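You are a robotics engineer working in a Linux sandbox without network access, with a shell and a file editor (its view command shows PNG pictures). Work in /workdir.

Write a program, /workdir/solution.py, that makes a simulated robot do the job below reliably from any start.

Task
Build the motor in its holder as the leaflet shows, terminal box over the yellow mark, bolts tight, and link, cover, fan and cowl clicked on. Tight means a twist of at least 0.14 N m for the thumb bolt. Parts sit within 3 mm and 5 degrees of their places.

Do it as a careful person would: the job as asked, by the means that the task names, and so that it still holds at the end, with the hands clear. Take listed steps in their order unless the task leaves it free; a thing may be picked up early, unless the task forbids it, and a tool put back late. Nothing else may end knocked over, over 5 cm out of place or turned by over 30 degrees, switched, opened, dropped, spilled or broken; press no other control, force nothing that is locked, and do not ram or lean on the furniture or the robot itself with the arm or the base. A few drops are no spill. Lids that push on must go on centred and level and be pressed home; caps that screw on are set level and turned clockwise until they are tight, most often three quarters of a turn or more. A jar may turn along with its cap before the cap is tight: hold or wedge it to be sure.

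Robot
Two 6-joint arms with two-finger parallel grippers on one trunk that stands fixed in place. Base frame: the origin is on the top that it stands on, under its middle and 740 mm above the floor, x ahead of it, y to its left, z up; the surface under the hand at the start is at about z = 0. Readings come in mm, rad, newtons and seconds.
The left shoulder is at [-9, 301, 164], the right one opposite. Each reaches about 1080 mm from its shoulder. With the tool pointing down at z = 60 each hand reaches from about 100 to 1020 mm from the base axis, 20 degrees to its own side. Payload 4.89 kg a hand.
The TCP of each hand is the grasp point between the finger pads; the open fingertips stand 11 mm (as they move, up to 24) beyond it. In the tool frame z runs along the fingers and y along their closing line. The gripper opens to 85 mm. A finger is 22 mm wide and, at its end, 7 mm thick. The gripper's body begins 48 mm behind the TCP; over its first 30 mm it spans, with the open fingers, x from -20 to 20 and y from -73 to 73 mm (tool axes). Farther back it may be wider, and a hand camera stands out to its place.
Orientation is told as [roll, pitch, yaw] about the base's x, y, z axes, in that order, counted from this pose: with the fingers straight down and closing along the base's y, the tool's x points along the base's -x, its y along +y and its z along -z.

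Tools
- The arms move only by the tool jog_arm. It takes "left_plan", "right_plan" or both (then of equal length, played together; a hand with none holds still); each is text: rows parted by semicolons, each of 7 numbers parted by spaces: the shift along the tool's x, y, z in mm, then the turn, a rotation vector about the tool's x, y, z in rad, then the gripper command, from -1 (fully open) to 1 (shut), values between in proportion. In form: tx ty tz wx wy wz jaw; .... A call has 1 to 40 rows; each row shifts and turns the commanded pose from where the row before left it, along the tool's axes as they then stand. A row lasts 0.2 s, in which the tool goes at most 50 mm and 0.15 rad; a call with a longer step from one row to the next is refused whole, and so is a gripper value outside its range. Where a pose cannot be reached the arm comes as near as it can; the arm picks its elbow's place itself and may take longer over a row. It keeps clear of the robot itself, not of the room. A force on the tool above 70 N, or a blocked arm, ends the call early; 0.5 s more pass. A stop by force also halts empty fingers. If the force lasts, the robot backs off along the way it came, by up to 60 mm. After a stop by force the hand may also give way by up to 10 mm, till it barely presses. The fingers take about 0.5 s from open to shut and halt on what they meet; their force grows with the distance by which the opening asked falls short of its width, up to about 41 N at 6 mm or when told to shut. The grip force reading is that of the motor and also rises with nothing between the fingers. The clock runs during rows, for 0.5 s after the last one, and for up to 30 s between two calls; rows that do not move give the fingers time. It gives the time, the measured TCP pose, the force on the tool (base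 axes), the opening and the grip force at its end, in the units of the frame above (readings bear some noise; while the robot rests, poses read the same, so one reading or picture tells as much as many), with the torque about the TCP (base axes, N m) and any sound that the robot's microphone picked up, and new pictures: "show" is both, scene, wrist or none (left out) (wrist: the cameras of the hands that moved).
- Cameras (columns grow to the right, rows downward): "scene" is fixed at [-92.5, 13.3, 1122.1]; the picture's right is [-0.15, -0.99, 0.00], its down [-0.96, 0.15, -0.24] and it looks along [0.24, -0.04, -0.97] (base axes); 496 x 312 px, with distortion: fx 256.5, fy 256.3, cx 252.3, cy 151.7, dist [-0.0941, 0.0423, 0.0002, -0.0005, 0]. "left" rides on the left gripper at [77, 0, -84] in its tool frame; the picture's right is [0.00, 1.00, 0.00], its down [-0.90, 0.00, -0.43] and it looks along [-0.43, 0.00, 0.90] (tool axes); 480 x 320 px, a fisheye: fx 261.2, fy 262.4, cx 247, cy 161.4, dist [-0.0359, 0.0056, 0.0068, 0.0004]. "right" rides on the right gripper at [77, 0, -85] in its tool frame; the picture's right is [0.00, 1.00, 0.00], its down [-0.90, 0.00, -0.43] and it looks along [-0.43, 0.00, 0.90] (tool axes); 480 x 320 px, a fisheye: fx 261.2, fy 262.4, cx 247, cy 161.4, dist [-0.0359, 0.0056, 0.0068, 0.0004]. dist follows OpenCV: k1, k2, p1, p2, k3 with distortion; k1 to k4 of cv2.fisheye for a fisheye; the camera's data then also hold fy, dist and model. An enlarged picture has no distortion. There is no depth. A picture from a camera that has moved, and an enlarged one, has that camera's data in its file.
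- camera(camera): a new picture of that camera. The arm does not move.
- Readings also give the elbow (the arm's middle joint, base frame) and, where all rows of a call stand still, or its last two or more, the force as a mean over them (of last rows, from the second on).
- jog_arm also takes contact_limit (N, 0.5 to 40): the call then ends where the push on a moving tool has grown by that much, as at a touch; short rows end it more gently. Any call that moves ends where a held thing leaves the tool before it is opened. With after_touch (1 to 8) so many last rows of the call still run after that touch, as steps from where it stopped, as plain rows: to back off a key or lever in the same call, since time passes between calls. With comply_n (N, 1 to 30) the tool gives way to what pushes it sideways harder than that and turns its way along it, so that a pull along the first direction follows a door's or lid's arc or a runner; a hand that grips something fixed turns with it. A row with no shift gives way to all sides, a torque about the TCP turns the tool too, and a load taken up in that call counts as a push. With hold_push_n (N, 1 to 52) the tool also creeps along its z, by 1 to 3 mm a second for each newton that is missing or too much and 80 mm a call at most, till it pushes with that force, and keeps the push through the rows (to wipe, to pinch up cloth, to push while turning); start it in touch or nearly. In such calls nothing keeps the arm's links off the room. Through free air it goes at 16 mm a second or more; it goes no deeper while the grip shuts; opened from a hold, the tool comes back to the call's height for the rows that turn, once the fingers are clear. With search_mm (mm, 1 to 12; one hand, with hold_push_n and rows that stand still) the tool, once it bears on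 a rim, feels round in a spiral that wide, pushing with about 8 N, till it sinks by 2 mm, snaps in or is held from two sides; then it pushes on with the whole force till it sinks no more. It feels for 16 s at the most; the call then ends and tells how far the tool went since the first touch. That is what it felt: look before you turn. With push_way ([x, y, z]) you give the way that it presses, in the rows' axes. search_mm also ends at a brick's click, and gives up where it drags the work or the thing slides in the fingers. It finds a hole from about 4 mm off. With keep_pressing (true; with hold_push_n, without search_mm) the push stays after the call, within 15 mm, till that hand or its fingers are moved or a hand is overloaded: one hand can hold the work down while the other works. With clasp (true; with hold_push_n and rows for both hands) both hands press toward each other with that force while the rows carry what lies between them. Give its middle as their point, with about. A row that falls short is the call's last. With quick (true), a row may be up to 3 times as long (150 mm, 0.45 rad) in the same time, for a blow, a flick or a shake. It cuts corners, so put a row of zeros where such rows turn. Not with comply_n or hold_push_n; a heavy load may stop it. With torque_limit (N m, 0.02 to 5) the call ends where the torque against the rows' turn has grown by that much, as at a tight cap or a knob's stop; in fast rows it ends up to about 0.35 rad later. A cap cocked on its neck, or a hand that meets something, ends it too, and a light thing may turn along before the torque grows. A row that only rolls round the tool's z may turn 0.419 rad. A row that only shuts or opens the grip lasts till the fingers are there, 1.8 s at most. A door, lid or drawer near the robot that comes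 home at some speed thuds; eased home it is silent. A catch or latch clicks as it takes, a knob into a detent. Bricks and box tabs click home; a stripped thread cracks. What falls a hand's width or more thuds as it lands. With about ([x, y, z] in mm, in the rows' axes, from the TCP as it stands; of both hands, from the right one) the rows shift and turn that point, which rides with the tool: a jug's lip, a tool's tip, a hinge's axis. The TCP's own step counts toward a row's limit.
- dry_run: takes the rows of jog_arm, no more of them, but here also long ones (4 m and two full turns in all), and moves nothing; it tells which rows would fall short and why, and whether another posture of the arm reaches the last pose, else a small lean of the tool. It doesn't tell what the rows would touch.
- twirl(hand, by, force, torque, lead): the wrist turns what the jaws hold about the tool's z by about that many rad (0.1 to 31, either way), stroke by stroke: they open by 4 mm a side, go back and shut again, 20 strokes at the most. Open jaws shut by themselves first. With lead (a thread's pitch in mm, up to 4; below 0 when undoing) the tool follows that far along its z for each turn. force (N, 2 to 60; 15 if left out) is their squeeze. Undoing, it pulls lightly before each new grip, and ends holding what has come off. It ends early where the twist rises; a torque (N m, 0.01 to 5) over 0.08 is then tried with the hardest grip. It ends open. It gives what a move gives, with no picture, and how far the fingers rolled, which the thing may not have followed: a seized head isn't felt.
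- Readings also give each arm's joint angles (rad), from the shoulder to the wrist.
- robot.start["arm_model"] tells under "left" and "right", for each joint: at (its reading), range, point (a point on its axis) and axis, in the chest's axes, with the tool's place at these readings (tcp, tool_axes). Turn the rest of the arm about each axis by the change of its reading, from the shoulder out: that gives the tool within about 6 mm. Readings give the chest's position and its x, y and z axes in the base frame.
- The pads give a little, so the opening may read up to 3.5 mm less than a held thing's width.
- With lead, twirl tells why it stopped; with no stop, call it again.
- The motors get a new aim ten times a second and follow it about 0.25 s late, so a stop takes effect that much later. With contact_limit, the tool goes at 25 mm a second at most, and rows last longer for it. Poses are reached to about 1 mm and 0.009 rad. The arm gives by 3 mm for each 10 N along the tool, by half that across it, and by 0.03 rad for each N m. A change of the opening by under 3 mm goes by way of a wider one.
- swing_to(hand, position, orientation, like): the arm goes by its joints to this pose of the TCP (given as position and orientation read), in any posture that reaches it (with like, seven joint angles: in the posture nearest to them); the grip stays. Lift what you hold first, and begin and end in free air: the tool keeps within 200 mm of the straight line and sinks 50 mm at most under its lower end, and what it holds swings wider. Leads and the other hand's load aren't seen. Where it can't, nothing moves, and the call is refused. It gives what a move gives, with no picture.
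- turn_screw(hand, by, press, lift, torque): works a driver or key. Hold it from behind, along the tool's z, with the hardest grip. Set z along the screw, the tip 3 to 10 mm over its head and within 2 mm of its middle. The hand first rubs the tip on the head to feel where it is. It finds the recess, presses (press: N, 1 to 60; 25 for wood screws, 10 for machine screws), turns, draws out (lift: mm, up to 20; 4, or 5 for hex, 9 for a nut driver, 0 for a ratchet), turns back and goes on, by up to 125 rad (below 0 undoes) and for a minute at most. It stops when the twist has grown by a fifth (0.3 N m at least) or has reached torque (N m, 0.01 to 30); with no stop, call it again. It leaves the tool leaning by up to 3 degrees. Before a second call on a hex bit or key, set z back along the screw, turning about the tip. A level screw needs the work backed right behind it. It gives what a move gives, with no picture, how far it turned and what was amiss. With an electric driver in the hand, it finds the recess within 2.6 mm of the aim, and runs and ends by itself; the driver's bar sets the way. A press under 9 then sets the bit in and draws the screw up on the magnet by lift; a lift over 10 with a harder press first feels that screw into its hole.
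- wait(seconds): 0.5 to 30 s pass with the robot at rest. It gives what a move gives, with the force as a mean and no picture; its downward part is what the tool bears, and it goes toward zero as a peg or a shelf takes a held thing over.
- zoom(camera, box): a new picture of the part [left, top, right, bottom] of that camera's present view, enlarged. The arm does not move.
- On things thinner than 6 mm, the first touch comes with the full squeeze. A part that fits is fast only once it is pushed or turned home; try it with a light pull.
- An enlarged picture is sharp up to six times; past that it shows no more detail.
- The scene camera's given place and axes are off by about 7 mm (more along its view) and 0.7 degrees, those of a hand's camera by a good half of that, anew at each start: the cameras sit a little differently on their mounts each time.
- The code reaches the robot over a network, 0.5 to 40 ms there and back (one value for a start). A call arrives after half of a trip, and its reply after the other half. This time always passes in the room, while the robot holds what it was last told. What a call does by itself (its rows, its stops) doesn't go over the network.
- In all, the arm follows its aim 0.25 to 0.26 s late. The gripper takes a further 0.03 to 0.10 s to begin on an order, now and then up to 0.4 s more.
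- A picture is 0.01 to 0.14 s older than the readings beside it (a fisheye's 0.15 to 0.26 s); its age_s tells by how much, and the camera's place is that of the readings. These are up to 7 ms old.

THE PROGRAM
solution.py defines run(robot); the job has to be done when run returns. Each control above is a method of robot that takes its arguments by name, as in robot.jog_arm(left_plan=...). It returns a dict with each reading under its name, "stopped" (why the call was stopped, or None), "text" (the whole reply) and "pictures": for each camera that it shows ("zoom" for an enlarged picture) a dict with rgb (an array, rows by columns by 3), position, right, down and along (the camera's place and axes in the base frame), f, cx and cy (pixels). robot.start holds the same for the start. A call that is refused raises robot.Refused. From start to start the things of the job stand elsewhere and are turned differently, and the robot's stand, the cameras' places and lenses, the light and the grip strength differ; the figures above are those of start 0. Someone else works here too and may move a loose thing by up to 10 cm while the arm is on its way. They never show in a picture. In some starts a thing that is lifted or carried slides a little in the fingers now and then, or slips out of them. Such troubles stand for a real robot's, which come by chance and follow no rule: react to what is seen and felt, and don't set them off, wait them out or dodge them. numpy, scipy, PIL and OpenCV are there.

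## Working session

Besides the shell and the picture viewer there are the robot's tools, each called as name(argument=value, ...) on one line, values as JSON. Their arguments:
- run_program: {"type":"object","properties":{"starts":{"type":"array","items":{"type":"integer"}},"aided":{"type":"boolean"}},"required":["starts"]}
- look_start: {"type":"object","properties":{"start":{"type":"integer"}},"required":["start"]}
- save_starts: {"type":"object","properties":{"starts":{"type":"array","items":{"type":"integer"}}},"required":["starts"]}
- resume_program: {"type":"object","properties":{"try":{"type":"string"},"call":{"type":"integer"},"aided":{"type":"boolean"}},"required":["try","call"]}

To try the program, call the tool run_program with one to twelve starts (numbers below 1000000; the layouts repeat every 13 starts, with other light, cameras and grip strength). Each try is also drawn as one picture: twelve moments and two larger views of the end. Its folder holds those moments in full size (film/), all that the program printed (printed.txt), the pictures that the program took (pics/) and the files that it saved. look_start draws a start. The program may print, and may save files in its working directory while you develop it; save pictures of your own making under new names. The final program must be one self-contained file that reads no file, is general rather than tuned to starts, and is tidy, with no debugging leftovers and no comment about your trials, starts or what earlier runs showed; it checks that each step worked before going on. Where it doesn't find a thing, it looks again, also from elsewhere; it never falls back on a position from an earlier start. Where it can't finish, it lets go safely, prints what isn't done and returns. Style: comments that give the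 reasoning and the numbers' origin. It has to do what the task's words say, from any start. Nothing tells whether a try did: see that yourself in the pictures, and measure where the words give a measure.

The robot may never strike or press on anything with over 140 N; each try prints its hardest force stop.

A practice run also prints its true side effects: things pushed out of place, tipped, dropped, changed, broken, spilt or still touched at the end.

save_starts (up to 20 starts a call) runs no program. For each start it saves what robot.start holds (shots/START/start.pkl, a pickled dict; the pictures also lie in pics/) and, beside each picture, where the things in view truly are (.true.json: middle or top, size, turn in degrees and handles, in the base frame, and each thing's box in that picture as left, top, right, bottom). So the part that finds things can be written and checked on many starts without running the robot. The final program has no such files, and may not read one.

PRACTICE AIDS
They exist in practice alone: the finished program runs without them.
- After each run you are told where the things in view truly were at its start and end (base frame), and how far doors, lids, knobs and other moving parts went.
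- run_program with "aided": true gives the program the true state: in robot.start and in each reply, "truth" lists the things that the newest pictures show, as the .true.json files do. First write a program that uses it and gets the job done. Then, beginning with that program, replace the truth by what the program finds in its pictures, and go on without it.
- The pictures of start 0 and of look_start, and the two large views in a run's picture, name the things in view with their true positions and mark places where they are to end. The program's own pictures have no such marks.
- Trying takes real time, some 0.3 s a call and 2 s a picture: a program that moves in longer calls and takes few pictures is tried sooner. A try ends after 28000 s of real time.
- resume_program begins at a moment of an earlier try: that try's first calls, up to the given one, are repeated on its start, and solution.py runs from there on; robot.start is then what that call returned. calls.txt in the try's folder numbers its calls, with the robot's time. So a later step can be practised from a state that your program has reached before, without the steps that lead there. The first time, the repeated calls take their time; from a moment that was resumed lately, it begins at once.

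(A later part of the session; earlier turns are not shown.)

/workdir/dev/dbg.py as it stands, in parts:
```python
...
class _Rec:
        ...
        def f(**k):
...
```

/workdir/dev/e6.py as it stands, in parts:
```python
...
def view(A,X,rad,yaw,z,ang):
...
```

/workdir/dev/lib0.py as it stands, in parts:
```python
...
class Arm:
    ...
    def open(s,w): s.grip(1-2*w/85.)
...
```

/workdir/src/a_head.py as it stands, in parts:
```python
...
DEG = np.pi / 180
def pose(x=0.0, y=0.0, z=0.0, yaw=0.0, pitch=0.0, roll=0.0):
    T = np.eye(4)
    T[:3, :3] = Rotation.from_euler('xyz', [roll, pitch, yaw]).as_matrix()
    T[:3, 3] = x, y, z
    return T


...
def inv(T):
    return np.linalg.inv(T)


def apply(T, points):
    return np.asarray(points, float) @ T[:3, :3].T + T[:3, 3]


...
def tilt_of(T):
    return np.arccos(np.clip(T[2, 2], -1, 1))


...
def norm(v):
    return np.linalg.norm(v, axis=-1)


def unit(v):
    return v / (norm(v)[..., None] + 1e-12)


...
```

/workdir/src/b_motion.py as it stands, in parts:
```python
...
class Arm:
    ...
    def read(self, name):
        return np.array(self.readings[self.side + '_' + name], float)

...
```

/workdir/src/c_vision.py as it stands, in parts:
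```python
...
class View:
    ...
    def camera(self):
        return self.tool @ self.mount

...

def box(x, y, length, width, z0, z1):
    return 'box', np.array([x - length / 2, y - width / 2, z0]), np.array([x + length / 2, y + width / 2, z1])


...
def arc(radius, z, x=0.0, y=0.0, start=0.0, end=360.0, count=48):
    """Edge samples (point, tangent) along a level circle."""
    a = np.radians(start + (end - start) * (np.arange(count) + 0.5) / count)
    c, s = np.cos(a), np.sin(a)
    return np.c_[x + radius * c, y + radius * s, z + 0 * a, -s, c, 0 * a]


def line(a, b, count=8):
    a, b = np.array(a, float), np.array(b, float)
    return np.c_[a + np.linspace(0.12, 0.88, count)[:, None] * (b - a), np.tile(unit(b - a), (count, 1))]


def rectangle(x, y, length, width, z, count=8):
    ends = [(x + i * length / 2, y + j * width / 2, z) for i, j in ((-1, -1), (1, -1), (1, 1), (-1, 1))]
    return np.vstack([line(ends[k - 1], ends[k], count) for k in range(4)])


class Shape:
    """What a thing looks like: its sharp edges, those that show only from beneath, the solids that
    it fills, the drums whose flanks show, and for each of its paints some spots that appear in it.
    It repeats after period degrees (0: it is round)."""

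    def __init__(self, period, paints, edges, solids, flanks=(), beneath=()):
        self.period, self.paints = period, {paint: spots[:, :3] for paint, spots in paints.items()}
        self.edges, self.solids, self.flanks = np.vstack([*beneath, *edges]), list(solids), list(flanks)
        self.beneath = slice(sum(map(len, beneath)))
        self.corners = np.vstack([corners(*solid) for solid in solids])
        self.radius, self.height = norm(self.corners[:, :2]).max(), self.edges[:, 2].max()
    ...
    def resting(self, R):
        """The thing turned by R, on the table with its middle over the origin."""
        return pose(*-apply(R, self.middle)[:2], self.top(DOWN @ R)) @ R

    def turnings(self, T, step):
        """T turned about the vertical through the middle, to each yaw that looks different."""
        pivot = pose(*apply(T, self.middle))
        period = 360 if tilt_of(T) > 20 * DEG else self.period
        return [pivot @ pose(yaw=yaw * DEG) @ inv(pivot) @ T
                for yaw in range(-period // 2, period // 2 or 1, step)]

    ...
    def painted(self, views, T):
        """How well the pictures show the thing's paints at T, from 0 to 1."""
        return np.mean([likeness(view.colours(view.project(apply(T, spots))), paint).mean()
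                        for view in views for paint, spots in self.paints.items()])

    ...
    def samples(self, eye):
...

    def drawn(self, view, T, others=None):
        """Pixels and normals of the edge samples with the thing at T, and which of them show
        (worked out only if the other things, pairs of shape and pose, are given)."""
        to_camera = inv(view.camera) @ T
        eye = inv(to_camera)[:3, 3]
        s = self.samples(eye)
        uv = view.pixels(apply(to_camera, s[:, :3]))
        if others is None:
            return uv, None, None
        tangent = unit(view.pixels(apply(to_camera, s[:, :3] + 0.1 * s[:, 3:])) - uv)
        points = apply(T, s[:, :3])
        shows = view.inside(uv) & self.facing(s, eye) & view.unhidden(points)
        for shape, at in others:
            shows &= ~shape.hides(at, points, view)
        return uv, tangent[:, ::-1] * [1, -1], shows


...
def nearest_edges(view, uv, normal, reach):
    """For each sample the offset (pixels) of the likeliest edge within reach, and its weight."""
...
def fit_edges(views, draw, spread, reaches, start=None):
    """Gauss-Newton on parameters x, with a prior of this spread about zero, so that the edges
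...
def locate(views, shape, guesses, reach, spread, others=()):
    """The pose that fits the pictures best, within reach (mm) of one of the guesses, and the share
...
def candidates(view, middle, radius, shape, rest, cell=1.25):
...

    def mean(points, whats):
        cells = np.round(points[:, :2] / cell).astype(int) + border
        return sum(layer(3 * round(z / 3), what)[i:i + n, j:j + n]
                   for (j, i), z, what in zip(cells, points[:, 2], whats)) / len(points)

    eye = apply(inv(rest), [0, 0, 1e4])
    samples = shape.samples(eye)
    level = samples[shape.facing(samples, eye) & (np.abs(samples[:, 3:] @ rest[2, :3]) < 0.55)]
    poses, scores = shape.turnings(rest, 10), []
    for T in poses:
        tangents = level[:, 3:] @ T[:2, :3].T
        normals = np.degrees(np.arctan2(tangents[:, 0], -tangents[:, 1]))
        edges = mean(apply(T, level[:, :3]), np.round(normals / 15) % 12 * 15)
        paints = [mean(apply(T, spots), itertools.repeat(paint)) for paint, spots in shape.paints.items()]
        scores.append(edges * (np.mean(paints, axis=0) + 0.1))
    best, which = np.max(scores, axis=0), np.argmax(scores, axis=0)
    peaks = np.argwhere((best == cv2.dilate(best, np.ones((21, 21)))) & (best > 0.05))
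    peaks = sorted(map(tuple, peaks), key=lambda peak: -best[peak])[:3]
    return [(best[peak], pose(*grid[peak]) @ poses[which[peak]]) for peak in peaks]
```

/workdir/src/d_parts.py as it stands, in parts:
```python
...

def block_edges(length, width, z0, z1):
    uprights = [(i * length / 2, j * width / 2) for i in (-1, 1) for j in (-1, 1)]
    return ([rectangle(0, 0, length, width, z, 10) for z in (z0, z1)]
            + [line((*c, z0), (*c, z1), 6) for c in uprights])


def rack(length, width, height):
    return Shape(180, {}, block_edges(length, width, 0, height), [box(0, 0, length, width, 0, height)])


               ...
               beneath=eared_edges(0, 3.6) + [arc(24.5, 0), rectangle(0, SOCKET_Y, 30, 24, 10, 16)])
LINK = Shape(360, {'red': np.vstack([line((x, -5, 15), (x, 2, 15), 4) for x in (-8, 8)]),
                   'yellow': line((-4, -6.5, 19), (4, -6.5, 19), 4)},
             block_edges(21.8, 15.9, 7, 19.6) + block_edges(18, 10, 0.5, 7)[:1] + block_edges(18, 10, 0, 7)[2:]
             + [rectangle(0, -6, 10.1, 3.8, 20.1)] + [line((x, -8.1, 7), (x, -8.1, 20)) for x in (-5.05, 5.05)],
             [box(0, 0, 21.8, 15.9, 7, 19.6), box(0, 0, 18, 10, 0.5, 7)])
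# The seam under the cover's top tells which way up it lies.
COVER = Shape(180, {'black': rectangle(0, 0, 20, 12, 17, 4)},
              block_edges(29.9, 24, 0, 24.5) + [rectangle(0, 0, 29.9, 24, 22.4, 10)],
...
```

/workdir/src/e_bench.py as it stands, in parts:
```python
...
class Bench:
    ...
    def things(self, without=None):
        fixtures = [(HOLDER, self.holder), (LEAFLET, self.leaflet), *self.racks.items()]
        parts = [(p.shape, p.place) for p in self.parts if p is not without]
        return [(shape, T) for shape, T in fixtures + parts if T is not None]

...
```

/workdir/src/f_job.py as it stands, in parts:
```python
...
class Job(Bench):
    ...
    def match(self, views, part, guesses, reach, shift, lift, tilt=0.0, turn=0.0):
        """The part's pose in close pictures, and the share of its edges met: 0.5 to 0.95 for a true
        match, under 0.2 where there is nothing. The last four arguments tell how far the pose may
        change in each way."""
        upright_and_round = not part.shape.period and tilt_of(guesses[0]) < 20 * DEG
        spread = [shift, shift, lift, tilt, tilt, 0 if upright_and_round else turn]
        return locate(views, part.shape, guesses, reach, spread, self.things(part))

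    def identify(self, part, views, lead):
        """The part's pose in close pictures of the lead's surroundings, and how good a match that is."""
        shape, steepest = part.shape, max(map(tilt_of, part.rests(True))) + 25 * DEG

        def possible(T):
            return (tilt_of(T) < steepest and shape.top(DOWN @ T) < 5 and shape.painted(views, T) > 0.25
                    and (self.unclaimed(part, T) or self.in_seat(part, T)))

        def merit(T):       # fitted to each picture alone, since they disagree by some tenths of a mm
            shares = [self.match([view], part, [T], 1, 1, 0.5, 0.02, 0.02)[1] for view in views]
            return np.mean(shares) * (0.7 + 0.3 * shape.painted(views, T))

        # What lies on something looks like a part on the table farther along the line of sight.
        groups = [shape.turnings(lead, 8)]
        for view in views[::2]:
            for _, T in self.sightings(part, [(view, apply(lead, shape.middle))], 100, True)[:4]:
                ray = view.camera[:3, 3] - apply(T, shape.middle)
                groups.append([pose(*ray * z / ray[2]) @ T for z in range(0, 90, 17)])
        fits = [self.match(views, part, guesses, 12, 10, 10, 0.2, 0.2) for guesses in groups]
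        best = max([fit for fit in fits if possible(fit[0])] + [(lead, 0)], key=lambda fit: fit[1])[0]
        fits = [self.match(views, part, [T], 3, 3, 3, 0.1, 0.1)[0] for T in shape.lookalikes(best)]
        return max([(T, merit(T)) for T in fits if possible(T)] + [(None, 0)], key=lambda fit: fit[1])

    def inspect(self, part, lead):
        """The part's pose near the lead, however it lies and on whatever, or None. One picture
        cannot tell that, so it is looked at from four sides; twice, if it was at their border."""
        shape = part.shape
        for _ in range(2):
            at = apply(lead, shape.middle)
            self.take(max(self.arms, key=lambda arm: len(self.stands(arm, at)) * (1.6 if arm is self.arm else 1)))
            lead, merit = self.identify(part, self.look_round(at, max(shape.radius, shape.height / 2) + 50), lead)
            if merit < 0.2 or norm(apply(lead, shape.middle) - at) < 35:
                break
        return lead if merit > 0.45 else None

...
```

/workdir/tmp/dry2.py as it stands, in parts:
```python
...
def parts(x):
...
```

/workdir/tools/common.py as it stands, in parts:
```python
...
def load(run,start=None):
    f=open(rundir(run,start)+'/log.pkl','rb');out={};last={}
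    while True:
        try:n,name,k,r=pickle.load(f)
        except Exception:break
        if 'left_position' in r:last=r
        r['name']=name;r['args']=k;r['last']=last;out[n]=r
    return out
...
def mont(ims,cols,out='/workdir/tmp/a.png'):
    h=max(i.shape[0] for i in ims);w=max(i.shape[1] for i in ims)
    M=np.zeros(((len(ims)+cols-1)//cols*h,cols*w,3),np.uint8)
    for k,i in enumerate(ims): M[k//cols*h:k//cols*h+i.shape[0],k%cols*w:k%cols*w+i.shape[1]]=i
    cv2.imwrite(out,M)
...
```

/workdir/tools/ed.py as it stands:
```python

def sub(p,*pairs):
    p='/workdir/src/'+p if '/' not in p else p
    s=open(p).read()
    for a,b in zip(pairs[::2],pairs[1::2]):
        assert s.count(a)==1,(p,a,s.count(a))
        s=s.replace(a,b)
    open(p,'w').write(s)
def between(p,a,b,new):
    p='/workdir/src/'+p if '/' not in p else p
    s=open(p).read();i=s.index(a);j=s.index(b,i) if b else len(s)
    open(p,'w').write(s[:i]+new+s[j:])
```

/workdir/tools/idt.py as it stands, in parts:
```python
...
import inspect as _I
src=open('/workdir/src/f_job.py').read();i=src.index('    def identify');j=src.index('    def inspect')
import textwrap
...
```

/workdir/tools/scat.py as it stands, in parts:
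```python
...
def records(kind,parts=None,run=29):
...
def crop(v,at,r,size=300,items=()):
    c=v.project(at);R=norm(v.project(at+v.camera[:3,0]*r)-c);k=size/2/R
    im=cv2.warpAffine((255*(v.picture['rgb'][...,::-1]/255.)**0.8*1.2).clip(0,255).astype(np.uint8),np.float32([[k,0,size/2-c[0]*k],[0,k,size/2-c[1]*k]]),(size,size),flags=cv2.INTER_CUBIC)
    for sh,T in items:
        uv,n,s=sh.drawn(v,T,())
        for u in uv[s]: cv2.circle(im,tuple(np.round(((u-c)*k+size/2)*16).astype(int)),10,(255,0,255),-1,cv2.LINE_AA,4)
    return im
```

View /workdir/tmp/a.png

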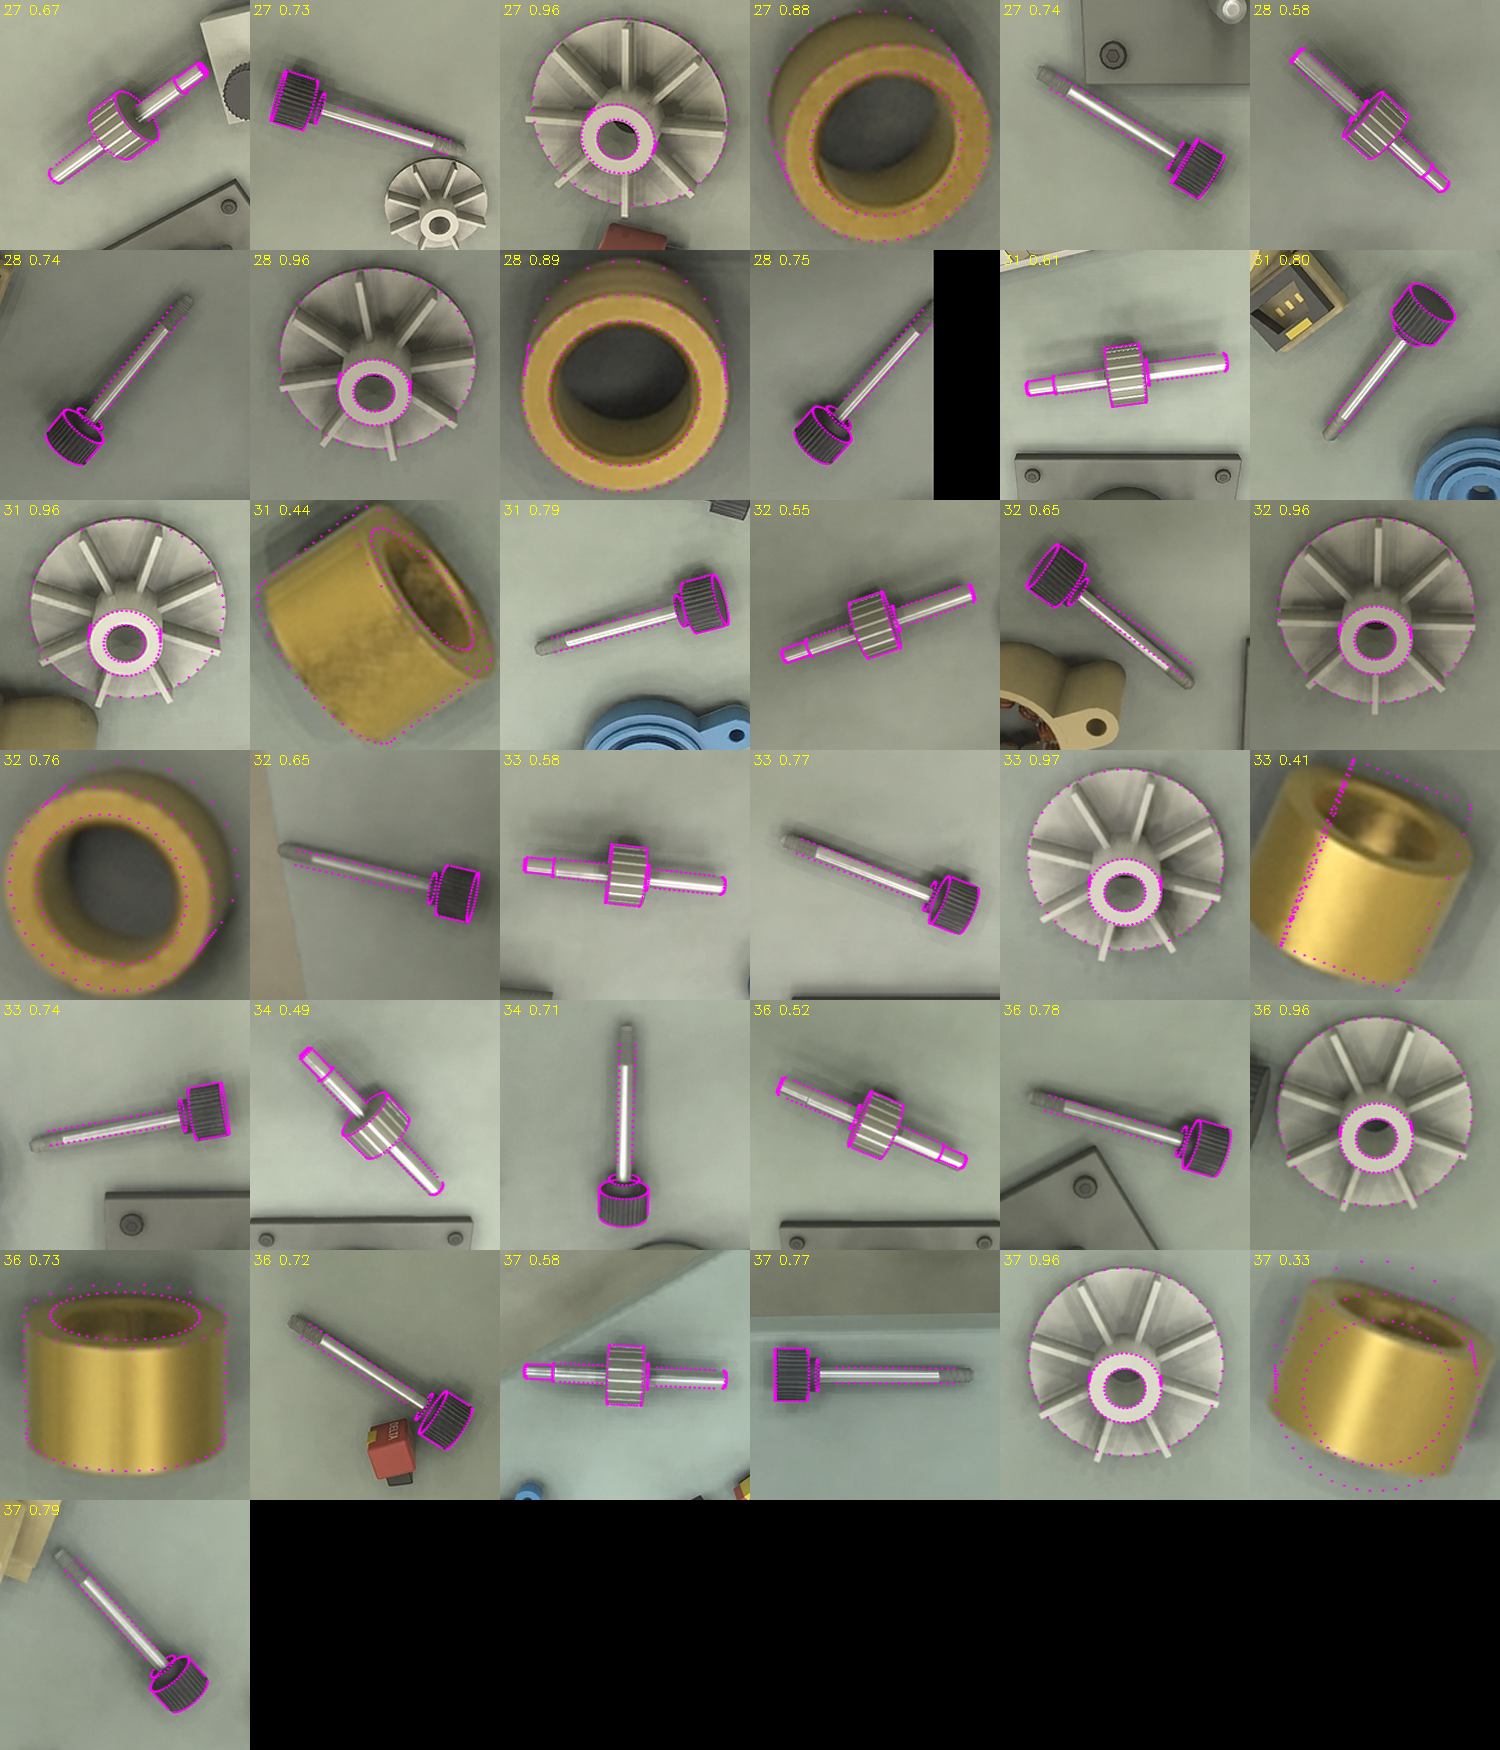

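View /workdir/tmp/b.png

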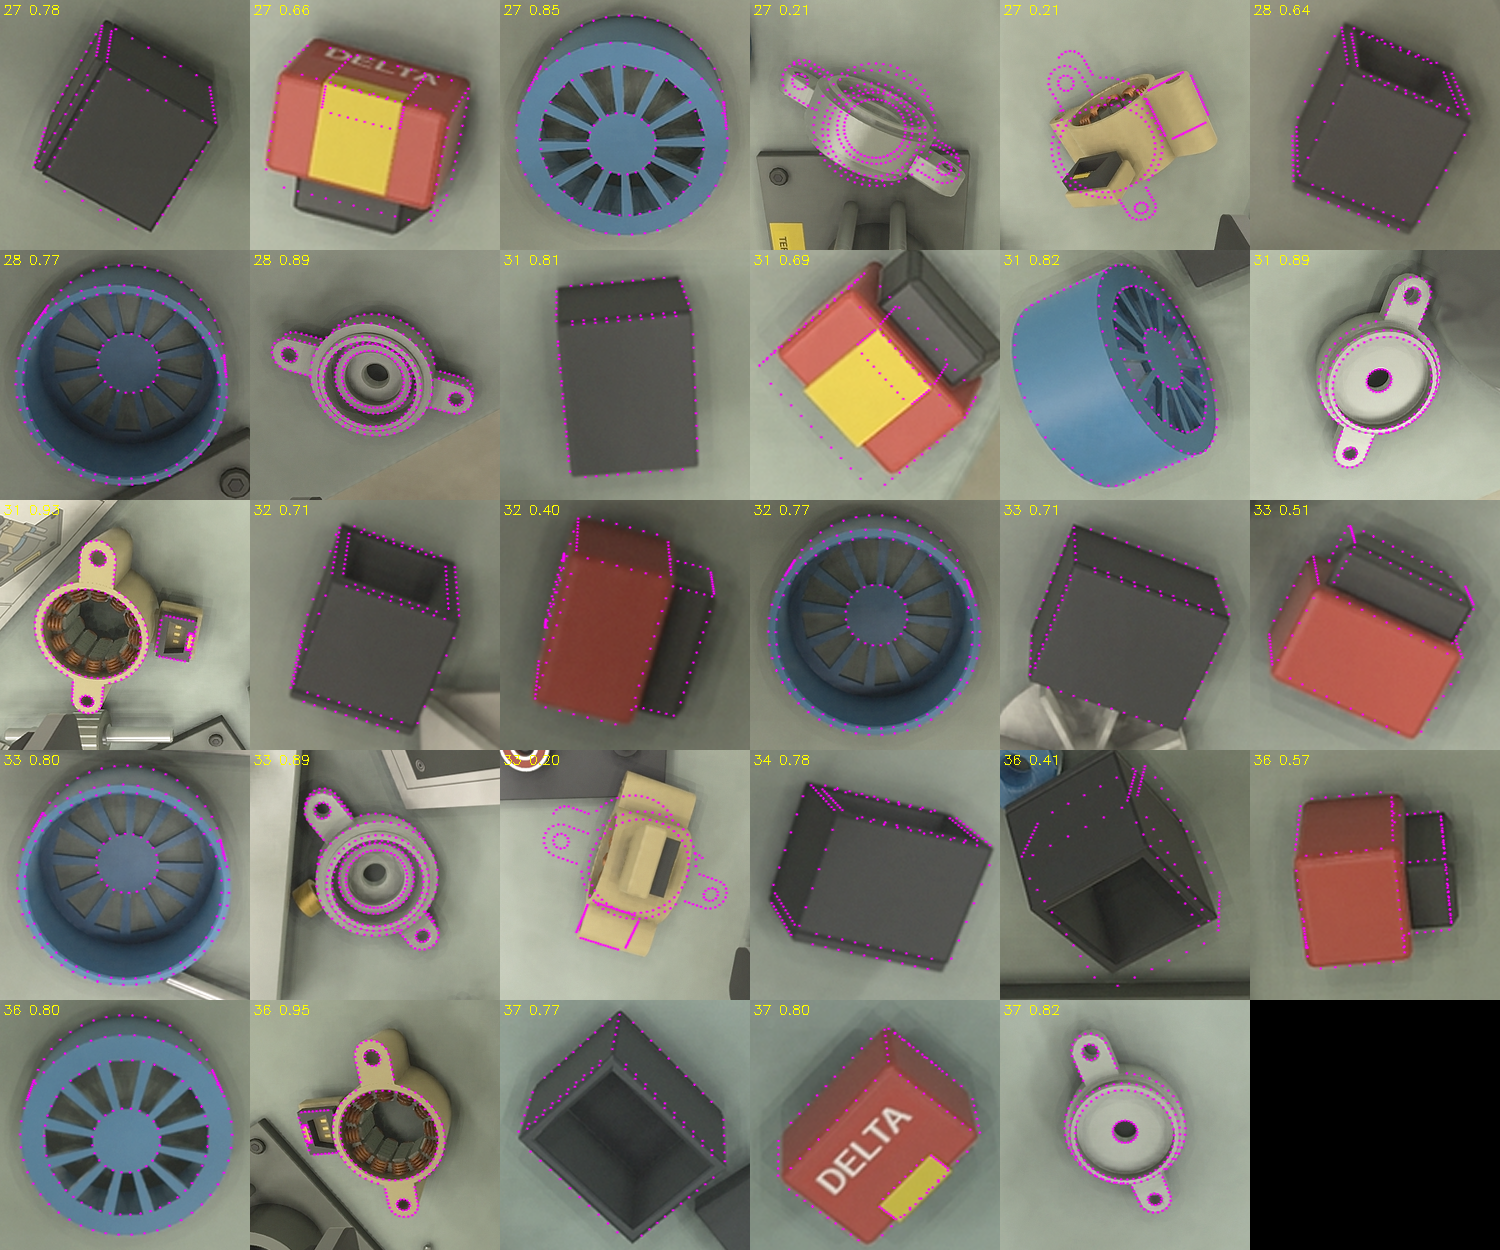

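```bash
cd /workdir && export OMP_NUM_THREADS=1 OPENBLAS_NUM_THREADS=1 && cat > tmp/lk.py <<'E'
exec(open('/workdir/tools/scat.py').read())
def mk(q):
    L,W,z0,z1,pl,pw,pz,py=q
    return Shape(360, LINK.paints, block_edges(L,W,z0,z1)+[e+[0,py,0,0,0,0] for e in block_edges(pl,pw,pz,z0)[:1]+block_edges(pl,pw,pz,z0)[2:]]+[rectangle(0,-6,10.1,3.8,20.1)]+[line((x,-8.1,z0),(x,-8.1,20)) for x in(-5.05,5.05)],[box(0,0,L,W,z0,z1),box(0,py,pl,pw,pz,z0)])
q=np.array([21.8,15.9,6.2,19.7,18,10,.5,0]);D=[]
for J,d,vs in records('inspect',[3]):
    if d['start'] in(28,):continue
    c=np.array(d['truth']['centre']);sh=mk(q)
    R={27:pose(roll=-np.pi/2),31:pose(roll=-np.pi/2),32:pose(roll=np.pi/2),33:pose(roll=np.pi/2),37:pose()}.get(d['start'])
    best=max([locate(vs,sh,sh.turnings(pose(*c[:2])@sh.resting(r),5),2,[2,2,1,.03,.03,.1]) for r in ([R] if R is not None else [pose(pitch=np.pi/2),pose(pitch=-np.pi/2)])],key=lambda f:f[1]+sh.painted(vs,f[0]))
    print(d['start'],round(best[1],2),apply(best[0],sh.middle)-c,best[0][2,:3]);D+=[[v,best[0]] for v in vs]
for it in range(4):
    sh=mk(q)
    for e in D: e[1]=locate([e[0]],sh,[e[1]],1,[1,1,.2,.01,.01,.02])[0]
    P={id(v):T for v,T in D}
    x,s=fit_edges([v for v,T in D],lambda x,v,full:mk(q+x).drawn(v,P[id(v)],() if full else None),[8]*8,(4,3) if it<2 else (2.5,2));q=q+x;print(q,s)
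mont([crop(v,apply(T,sh.middle),18,300,[(mk(q),T)]) for v,T in D[:4]+D[12:20]+D[4:7]],5)
E
timeout 500 python tmp/lk.py
```

```text
27 0.6 [-0.3   0.7  -1.46] [ 0. -1.  0.]
31 0.56 [-0.03  0.87 -0.51] [ 0. -1. -0.]
32 0.46 [ 0.3   0.31 -0.43] [-0.  1. -0.]
33 0.57 [-0.19 -0.07 -0.85] [-0.  1. -0.]
36 0.61 [-0.24  0.38 -1.26] [ 1. -0.  0.]
37 0.69 [-0.72  0.29 -0.19] [0. 0. 1.]
[21.56 15.85  6.03 19.77 18.52  9.97  0.55 -0.01] 0.6515971675190674
[21.43 15.86  5.94 19.77 18.76 10.01  0.61 -0.05] 0.672520932059817
[21.39 15.88  5.9  19.75 18.88  9.98  0.66 -0.04] 0.6968131475725612
[21.37 15.89  5.89 19.74 18.99  9.95  0.69 -0.04] 0.6975722646283103
```

View /workdir/tmp/a.png

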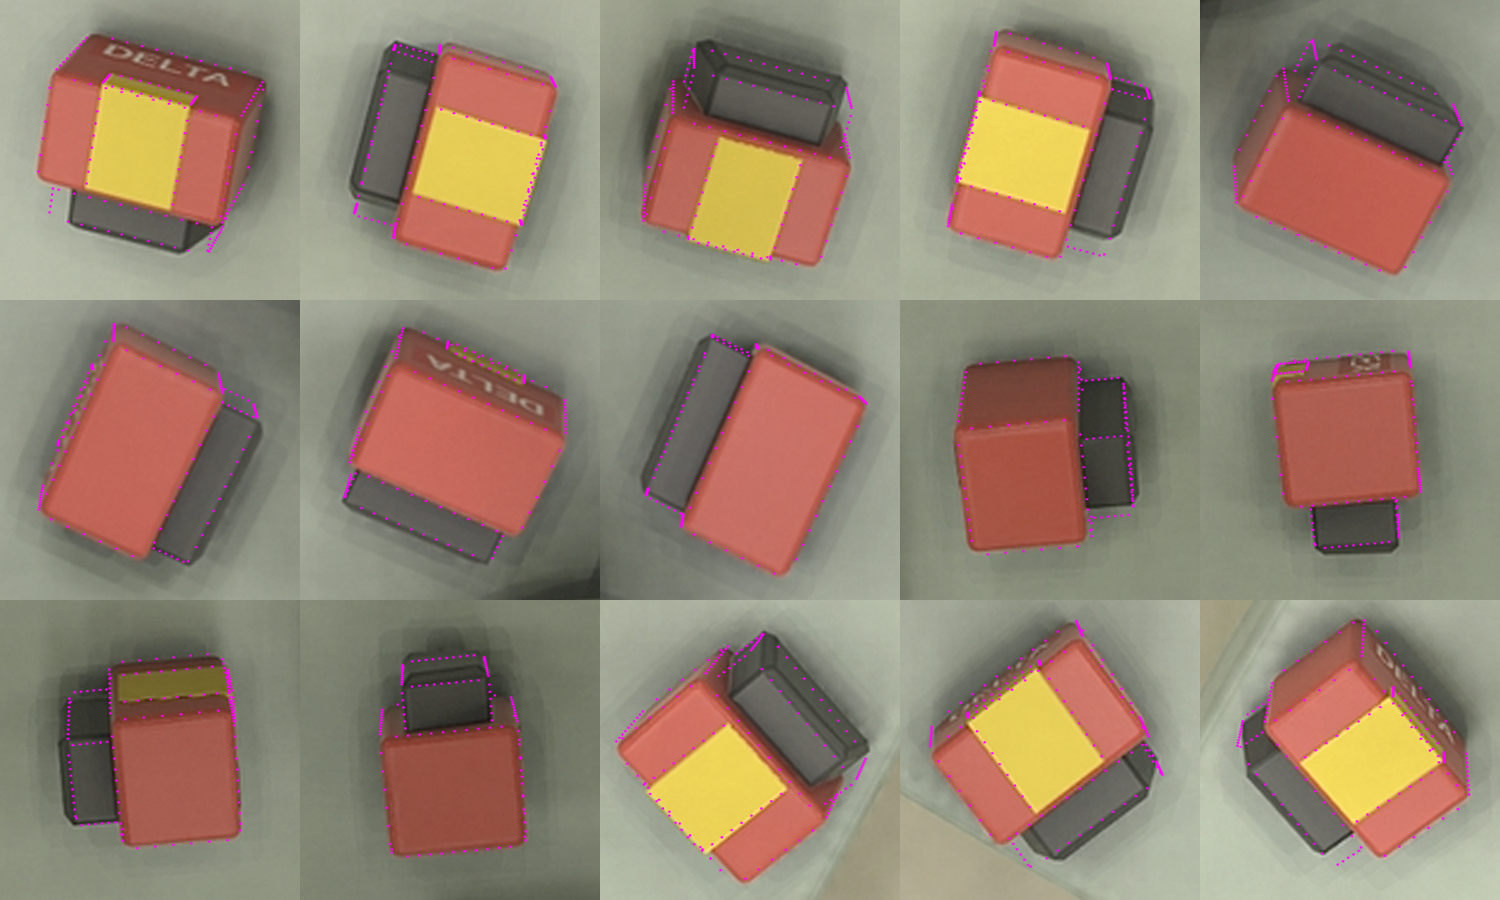

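```bash
cd /workdir && export OMP_NUM_THREADS=1 OPENBLAS_NUM_THREADS=1 && python - <<'E'
exec(open('tools/ed.py').read())
sub('c_vision.py',
'''        paints = [mean(apply(T, spots), itertools.repeat(paint)) for paint, spots in shape.paints.items()]
        scores.append(edges * (np.mean(paints, axis=0) + 0.1))
''','''        scores.append(edges * (mean(apply(T, spots), itertools.repeat(paint)) + 0.1))
''',
'''    poses, scores = shape.turnings(rest, 10), []
''','''    paint, spots = next(iter(shape.paints.items()))
    poses, scores = shape.turnings(rest, 10), []
''',
"(np.abs(samples[:, 3:] @ rest[2, :3]) < 0.55)","(np.abs(unit(samples[:, 3:]) @ rest[2, :3]) < 0.55)",
"and for each of its paints some spots that appear in it.","and for each paint, the main one first, some spots of it.",
'''    """Edge samples (point, tangent) along a level circle."""
    a = np.radians(start + (end - start) * (np.arange(count) + 0.5) / count)
    c, s = np.cos(a), np.sin(a)
    return np.c_[x + radius * c, y + radius * s, z + 0 * a, -s, c, 0 * a]
''','''    """Edge samples along a level circle: each is a point and the stretch of edge it stands for."""
    step = (end - start) * DEG / count
    a = start * DEG + step * (np.arange(count) + 0.5)
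    c, s = radius * np.cos(a), radius * np.sin(a)
    return np.c_[x + c, y + s, z + 0 * a, -s * step, c * step, 0 * a]
''',
"np.tile(unit(b - a), (count, 1))","np.tile((b - a) / count, (count, 1))",
'''    def drawn(self, view, T, others=None):''','''    def evidence(self, view, T, others):
        """The length of the edges that the picture confirms, less that of the edges it lacks."""
        uv, normal, shows = self.drawn(view, T, others)
        eye = apply(inv(T), view.camera[:3, 3])
        s = self.samples(eye)[shows]
        offset, weight = nearest_edges(view, uv[shows], normal[shows], 2.5)
        return norm(np.cross(s[:, 3:], unit(eye - s[:, :3]))) @ (weight * np.exp(-(offset / SIG) ** 2) - BIAS)

    def drawn(self, view, T, others=None):''')
between('d_parts.py','def block_edges','def rack','''def prism_edges(ends, z0, z1):
    return ([line((*ends[k - 1], z), (*ends[k], z), 10) for k in range(len(ends)) for z in (z0, z1)]
            + [line((*end, z0), (*end, z1), 6) for end in ends])


def block_edges(length, width, z0, z1):
    return prism_edges(SQUARE * [length, width], z0, z1)


''')
sub('c_vision.py','''    ends = [(x + i * length / 2, y + j * width / 2, z) for i, j in ((-1, -1), (1, -1), (1, 1), (-1, 1))]
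    return np.vstack([line(ends[k - 1], ends[k], count) for k in range(4)])''','''    ends = SQUARE * [length, width] + [x, y]
    return np.vstack([line((*ends[k - 1], z), (*ends[k], z), count) for k in range(4)])''',
'''def box(x, y,''','''SQUARE = np.array([(-1, -1), (1, -1), (1, 1), (-1, 1)]) / 2


def box(x, y,''')
between('d_parts.py','LINK = ','# The seam','''LINK = Shape(360, {'red': np.vstack([line((x, -5, 15), (x, 2, 15), 4) for x in (-8, 8)]),
                   'yellow': line((-4, -6.5, 19), (4, -6.5, 19), 4), 'black': line((-6, 0, 2), (6, 0, 2), 4)},
             block_edges(21.7, 15.9, 6, 19.7) + [rectangle(0, -6, 10.1, 3.8, 20.1)]
             + [line((x, -8.1, 6), (x, -8.1, 20)) for x in (-5.05, 5.05)]
             + prism_edges([(-7.3, -5), (7.3, -5), (9.5, 5), (-9.5, 5)], 0.7, 6.3),
             [box(0, 0, 21.7, 15.9, 6, 19.7), box(0, 0, 14.6, 10, 0.7, 6)])
''')
E
cat > tools/idt2.py <<'E'
# cache the look-alike fits for trying out scores
exec(open('/workdir/tools/scat.py').read())
import textwrap
src=open('/workdir/src/f_job.py').read();i=src.index('    def identify');j=src.index('    def inspect')
code=textwrap.dedent(src[i:j]).replace("    return max([(T, merit(T))","    return [(T,possible(T),shape.painted(views,T),[self.match([v], part, [T], 1, 1, 0.5, 0.02, 0.02) for v in views]) for T in fits]\n    return max([(T, merit(T))")
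exec(code);Job.identify=identify;out=[]
for J,d,vs in records('inspect',[int(a) for a in sys.argv[1].split(',')]):
    p=J.parts[d['part']]
    if d['truth']['centre'][2]<0:continue
    H=[]
    for T,ok,pa,F in J.identify(p,vs,pose(*d['lead'][:2])):
        E=[]
        for v,(A,sh) in zip(vs,F):
            uv,normal,shows=p.shape.drawn(v,A,J.things(p));eye=apply(inv(A),v.camera[:3,3]);s=p.shape.samples(eye)[shows]
            E.append(np.c_[np.transpose(nearest_edges(v,uv[shows],normal[shows],2.5)),norm(np.cross(s[:,3:],unit(eye-s[:,:3])))])
        H.append((T,ok,pa,np.mean([f[1] for f in F]),np.vstack(E)))
    out.append((d['start'],p.name,d['truth'],H))
pickle.dump(out,open('/workdir/tmp/%s.pkl'%sys.argv[2],'wb'))
E
(timeout 550 python tools/idt2.py 3,6 la &  timeout 550 python tools/idt2.py 4,5 lb; wait)
cat > tmp/ev.py <<'E'
exec(open('/workdir/tools/common.py').read())
D=sorted(pickle.load(open('/workdir/tmp/la.pkl','rb'))+pickle.load(open('/workdir/tmp/lb.pkl','rb')),key=lambda d:d[1])
for s,n,t,H in D:
    o=[]
    for T,ok,pa,sh,E in H:
        o.append((E[:,2]@(E[:,1]*np.exp(-(E[:,0]/1.8)**2)-.35)/4,sh,pa,ok,T))
    o.sort(key=lambda x:-x[0]);u=[]
    for x in o:
        if not any(norm(x[4][:3,2]-y[4][:3,2])<.5 and (n not in('link','cover') or (x[4][:3,0]@y[4][:3,0]>.8 or n=='cover' and x[4][:3,0]@y[4][:3,0]<-.8)) for y in u):u.append(x)
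    print(s,n,t['tilt'],int(t['centre'][2]),' | '.join('ev %.0f sh %.2f pa %.2f %s t%.0f z%s'%(e,sh,pa,'' if ok else 'NO',tilt_of(T)/DEG,T[:2,2].round(1)) for e,sh,pa,ok,T in u[:3]))
E
python tmp/ev.py
```

```text
27 cover 90 15 ev 75 sh 0.78 pa 1.00  t89 z[-1.  0.] | ev 48 sh 0.54 pa 1.00  t1 z[ 0. -0.] | ev 45 sh 0.50 pa 1.00  t93 z[ 1. -0.]
28 cover 90 15 ev 67 sh 0.64 pa 1.00  t89 z[-0.8 -0.6] | ev 49 sh 0.51 pa 1.00  t93 z[0.8 0.6] | ev 45 sh 0.47 pa 1.00  t92 z[ 0.6 -0.8]
31 cover 0 13 ev 96 sh 0.81 pa 1.00  t0 z[ 0. -0.] | ev 61 sh 0.56 pa 1.00  t180 z[-0.  0.] | ev 60 sh 0.58 pa 1.00  t91 z[1.  0.1]
32 cover 90 15 ev 81 sh 0.71 pa 1.00  t91 z[-0.3 -0.9] | ev 61 sh 0.58 pa 1.00  t2 z[-0. -0.] | ev 60 sh 0.64 pa 1.00  t89 z[0.3 0.9]
33 cover 0 13 ev 88 sh 0.71 pa 1.00  t1 z[ 0. -0.] | ev 68 sh 0.68 pa 1.00  t90 z[0.4 0.9] | ev 67 sh 0.57 pa 1.00  t179 z[-0.  0.]
34 cover 90 12 ev 101 sh 0.78 pa 1.00  t90 z[ 0.3 -1. ] | ev 84 sh 0.69 pa 1.00  t0 z[ 0. -0.] | ev 80 sh 0.59 pa 1.00  t90 z[-0.3  1. ]
36 cover 146 19 ev 28 sh 0.39 pa 1.00  t177 z[ 0. -0.] | ev 25 sh 0.40 pa 1.00  t2 z[-0.  0.] | ev 19 sh 0.37 pa 1.00  t92 z[-0.5  0.9]
37 cover 180 13 ev 129 sh 0.77 pa 1.00  t179 z[-0. -0.] | ev 96 sh 0.77 pa 1.00  t1 z[0. 0.] | ev 88 sh 0.73 pa 1.00  t91 z[ 0.2 -1. ]
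27 link 90 8 ev 83 sh 0.72 pa 1.00  t91 z[0.3 1. ] | ev 54 sh 0.55 pa 0.77  t89 z[-0.3 -1. ] | ev 54 sh 0.59 pa 0.90  t91 z[0.3 1. ]
31 link 90 8 ev 76 sh 0.70 pa 0.99  t91 z[0.3 0.9] | ev 47 sh 0.50 pa 0.85  t92 z[0.3 0.9] | ev 45 sh 0.64 pa 0.67  t1 z[0. 0.]
32 link 90 8 ev 46 sh 0.58 pa 0.67  t92 z[-1.   0.3] | ev 28 sh 0.43 pa 0.67  t92 z[-1.   0.3] | ev 20 sh 0.43 pa 0.43  t2 z[-0.  0.]
33 link 90 8 ev 68 sh 0.73 pa 0.75  t90 z[-0.4 -0.9] | ev 41 sh 0.50 pa 0.33 NO t1 z[ 0. -0.] | ev 36 sh 0.44 pa 0.57  t90 z[0.4 0.9]
36 link 90 11 ev 55 sh 0.70 pa 0.80  t90 z[-1.  -0.1] | ev 45 sh 0.62 pa 0.67  t90 z[-1.  -0.1] | ev 24 sh 0.42 pa 0.62  t89 z[-1.  -0.1]
37 link 0 10 ev 69 sh 0.83 pa 0.66  t2 z[-0.  0.] | ev 58 sh 0.61 pa 0.30  t1 z[-0.  0.] | ev 51 sh 0.52 pa 0.32  t179 z[ 0. -0.]
27 rotor 90 16 ev 135 sh 0.67 pa 1.00  t90 z[ 0.1 -1. ] | ev 102 sh 0.53 pa 1.00  t90 z[-0.1  1. ]
28 rotor 90 16 ev 105 sh 0.58 pa 1.00  t90 z[-0.7 -0.7] | ev 70 sh 0.48 pa 1.00  t90 z[0.7 0.7]
31 rotor 90 16 ev 128 sh 0.61 pa 1.00  t89 z[-0.1  1. ] | ev 107 sh 0.55 pa 1.00  t90 z[ 0.2 -1. ]
32 rotor 90 16 ev 97 sh 0.55 pa 1.00  t90 z[0.2 1. ] | ev 97 sh 0.51 pa 1.00  t90 z[-0.2 -1. ]
33 rotor 90 16 ev 100 sh 0.58 pa 1.00  t90 z[0.6 0.8] | ev 94 sh 0.54 pa 1.00  t90 z[-0.6 -0.8]
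34 rotor 90 16 ev 79 sh 0.49 pa 1.00  t90 z[0.7 0.7] | ev 67 sh 0.46 pa 1.00  t89 z[-0.7 -0.7]
36 rotor 90 16 ev 79 sh 0.52 pa 1.00  t89 z[-0.4 -0.9] | ev 68 sh 0.45 pa 1.00 NO t90 z[0.4 0.9]
37 rotor 90 16 ev 107 sh 0.58 pa 1.00  t90 z[0.5 0.8] | ev 85 sh 0.51 pa 1.00  t90 z[-0.5 -0.8]
27 sleeve 0 5 ev 59 sh 0.85 pa 1.00 NO t180 z[ 0. -0.] | ev 58 sh 0.88 pa 1.00  t0 z[-0.  0.]
28 sleeve 0 5 ev 60 sh 0.89 pa 1.00  t1 z[0. 0.] | ev 60 sh 0.85 pa 1.00 NO t179 z[-0. -0.]
31 sleeve 90 7 ev 16 sh 0.48 pa 0.75  t87 z[-0.6  0.8] | ev 16 sh 0.47 pa 0.75  t92 z[ 0.6 -0.8]
32 sleeve 0 5 ev 45 sh 0.72 pa 1.00 NO t178 z[0. 0.] | ev 45 sh 0.76 pa 1.00  t2 z[-0. -0.]
33 sleeve 90 7 ev 12 sh 0.43 pa 0.82  t96 z[-0.6  0.8] | ev 6 sh 0.35 pa 0.76  t85 z[ 0.6 -0.8]
36 sleeve 90 7 ev 37 sh 0.73 pa 1.00  t92 z[-0.8  0.5] | ev 34 sh 0.70 pa 1.00  t88 z[ 0.8 -0.5]
37 sleeve 90 7 ev 2 sh 0.33 pa 0.91  t1 z[-0. -0.] | ev 0 sh 0.33 pa 0.89 NO t179 z[0. 0.]
```

```bash
cd /workdir && ls && wc -l src/*.py dev/*.py && ls tools tmp old runs | head -120
```

```text
dev
old
pics
runs
shots
solution.py
src
start0
tmp
tools
    85 src/a_head.py
   226 src/b_motion.py
   369 src/c_vision.py
   187 src/d_parts.py
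   231 src/e_bench.py
   533 src/f_job.py
    34 dev/dbg.py
    17 dev/drop.py
    18 dev/e1.py
    13 dev/e2.py
    20 dev/e3.py
    23 dev/e4.py
    26 dev/e5.py
    49 dev/e6.py
    76 dev/e7.py
     7 dev/e7a.py
     4 dev/e7b.py
    17 dev/e8.py
    14 dev/e9.py
    31 dev/flip.py
    37 dev/hooks.py
    71 dev/lib0.py
     5 dev/quiet.py
    46 dev/scatter.py
  2139 total
old:
src_a
src_v2
src_v3
src_v4

runs:
002_start1
003_start1
004_start1
005_start1
006_start1
007_start1
008_start1
009_start1
010_start1
011_start1
012_start1
013_start1
014_start1
015_start1
016_start1
017_start1
018_start1
019_start1
020_start11
020_start2
021_start0
021_start10
021_start11
021_start12
021_start2
021_start3
021_start4
021_start5
021_start6
021_start7
021_start8
021_start9
022_start1
022_start11
022_start3
022_start9
023_start0
023_start2
023_start6
023_start7
024_start0
024_start11
024_start7
024_start9
025_start11
025_start13
025_start14
025_start15
025_start16
025_start17
025_start18
025_start19
025_start21
025_start22
025_start23
025_start25
027_start15
027_start19
027_start21
027_start23
027_start26
027_start29
027_start30
027_start35
028_start27
028_start28
028_start31
028_start32
028_start33
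028_start34
028_start36
028_start37
029_start27
029_start28
029_start31
029_start32
029_start33
029_start34
029_start36
029_start37

tmp:
a.png
b.png
c.png
cv.py
det.pkl
det.py
dry.py
dry2.py
ev.py
i1.txt
i2.txt
la.pkl
lb.pkl
lk.py
m0.txt
m1.pkl
m1.txt
m2.pkl
m2.txt
ms.py
rz.py
scatter.pkl
sl0.pkl
sl1.pkl
slid.pkl
t.py
t1.py
t2.py
t3.py
t4.py
t5.py
```

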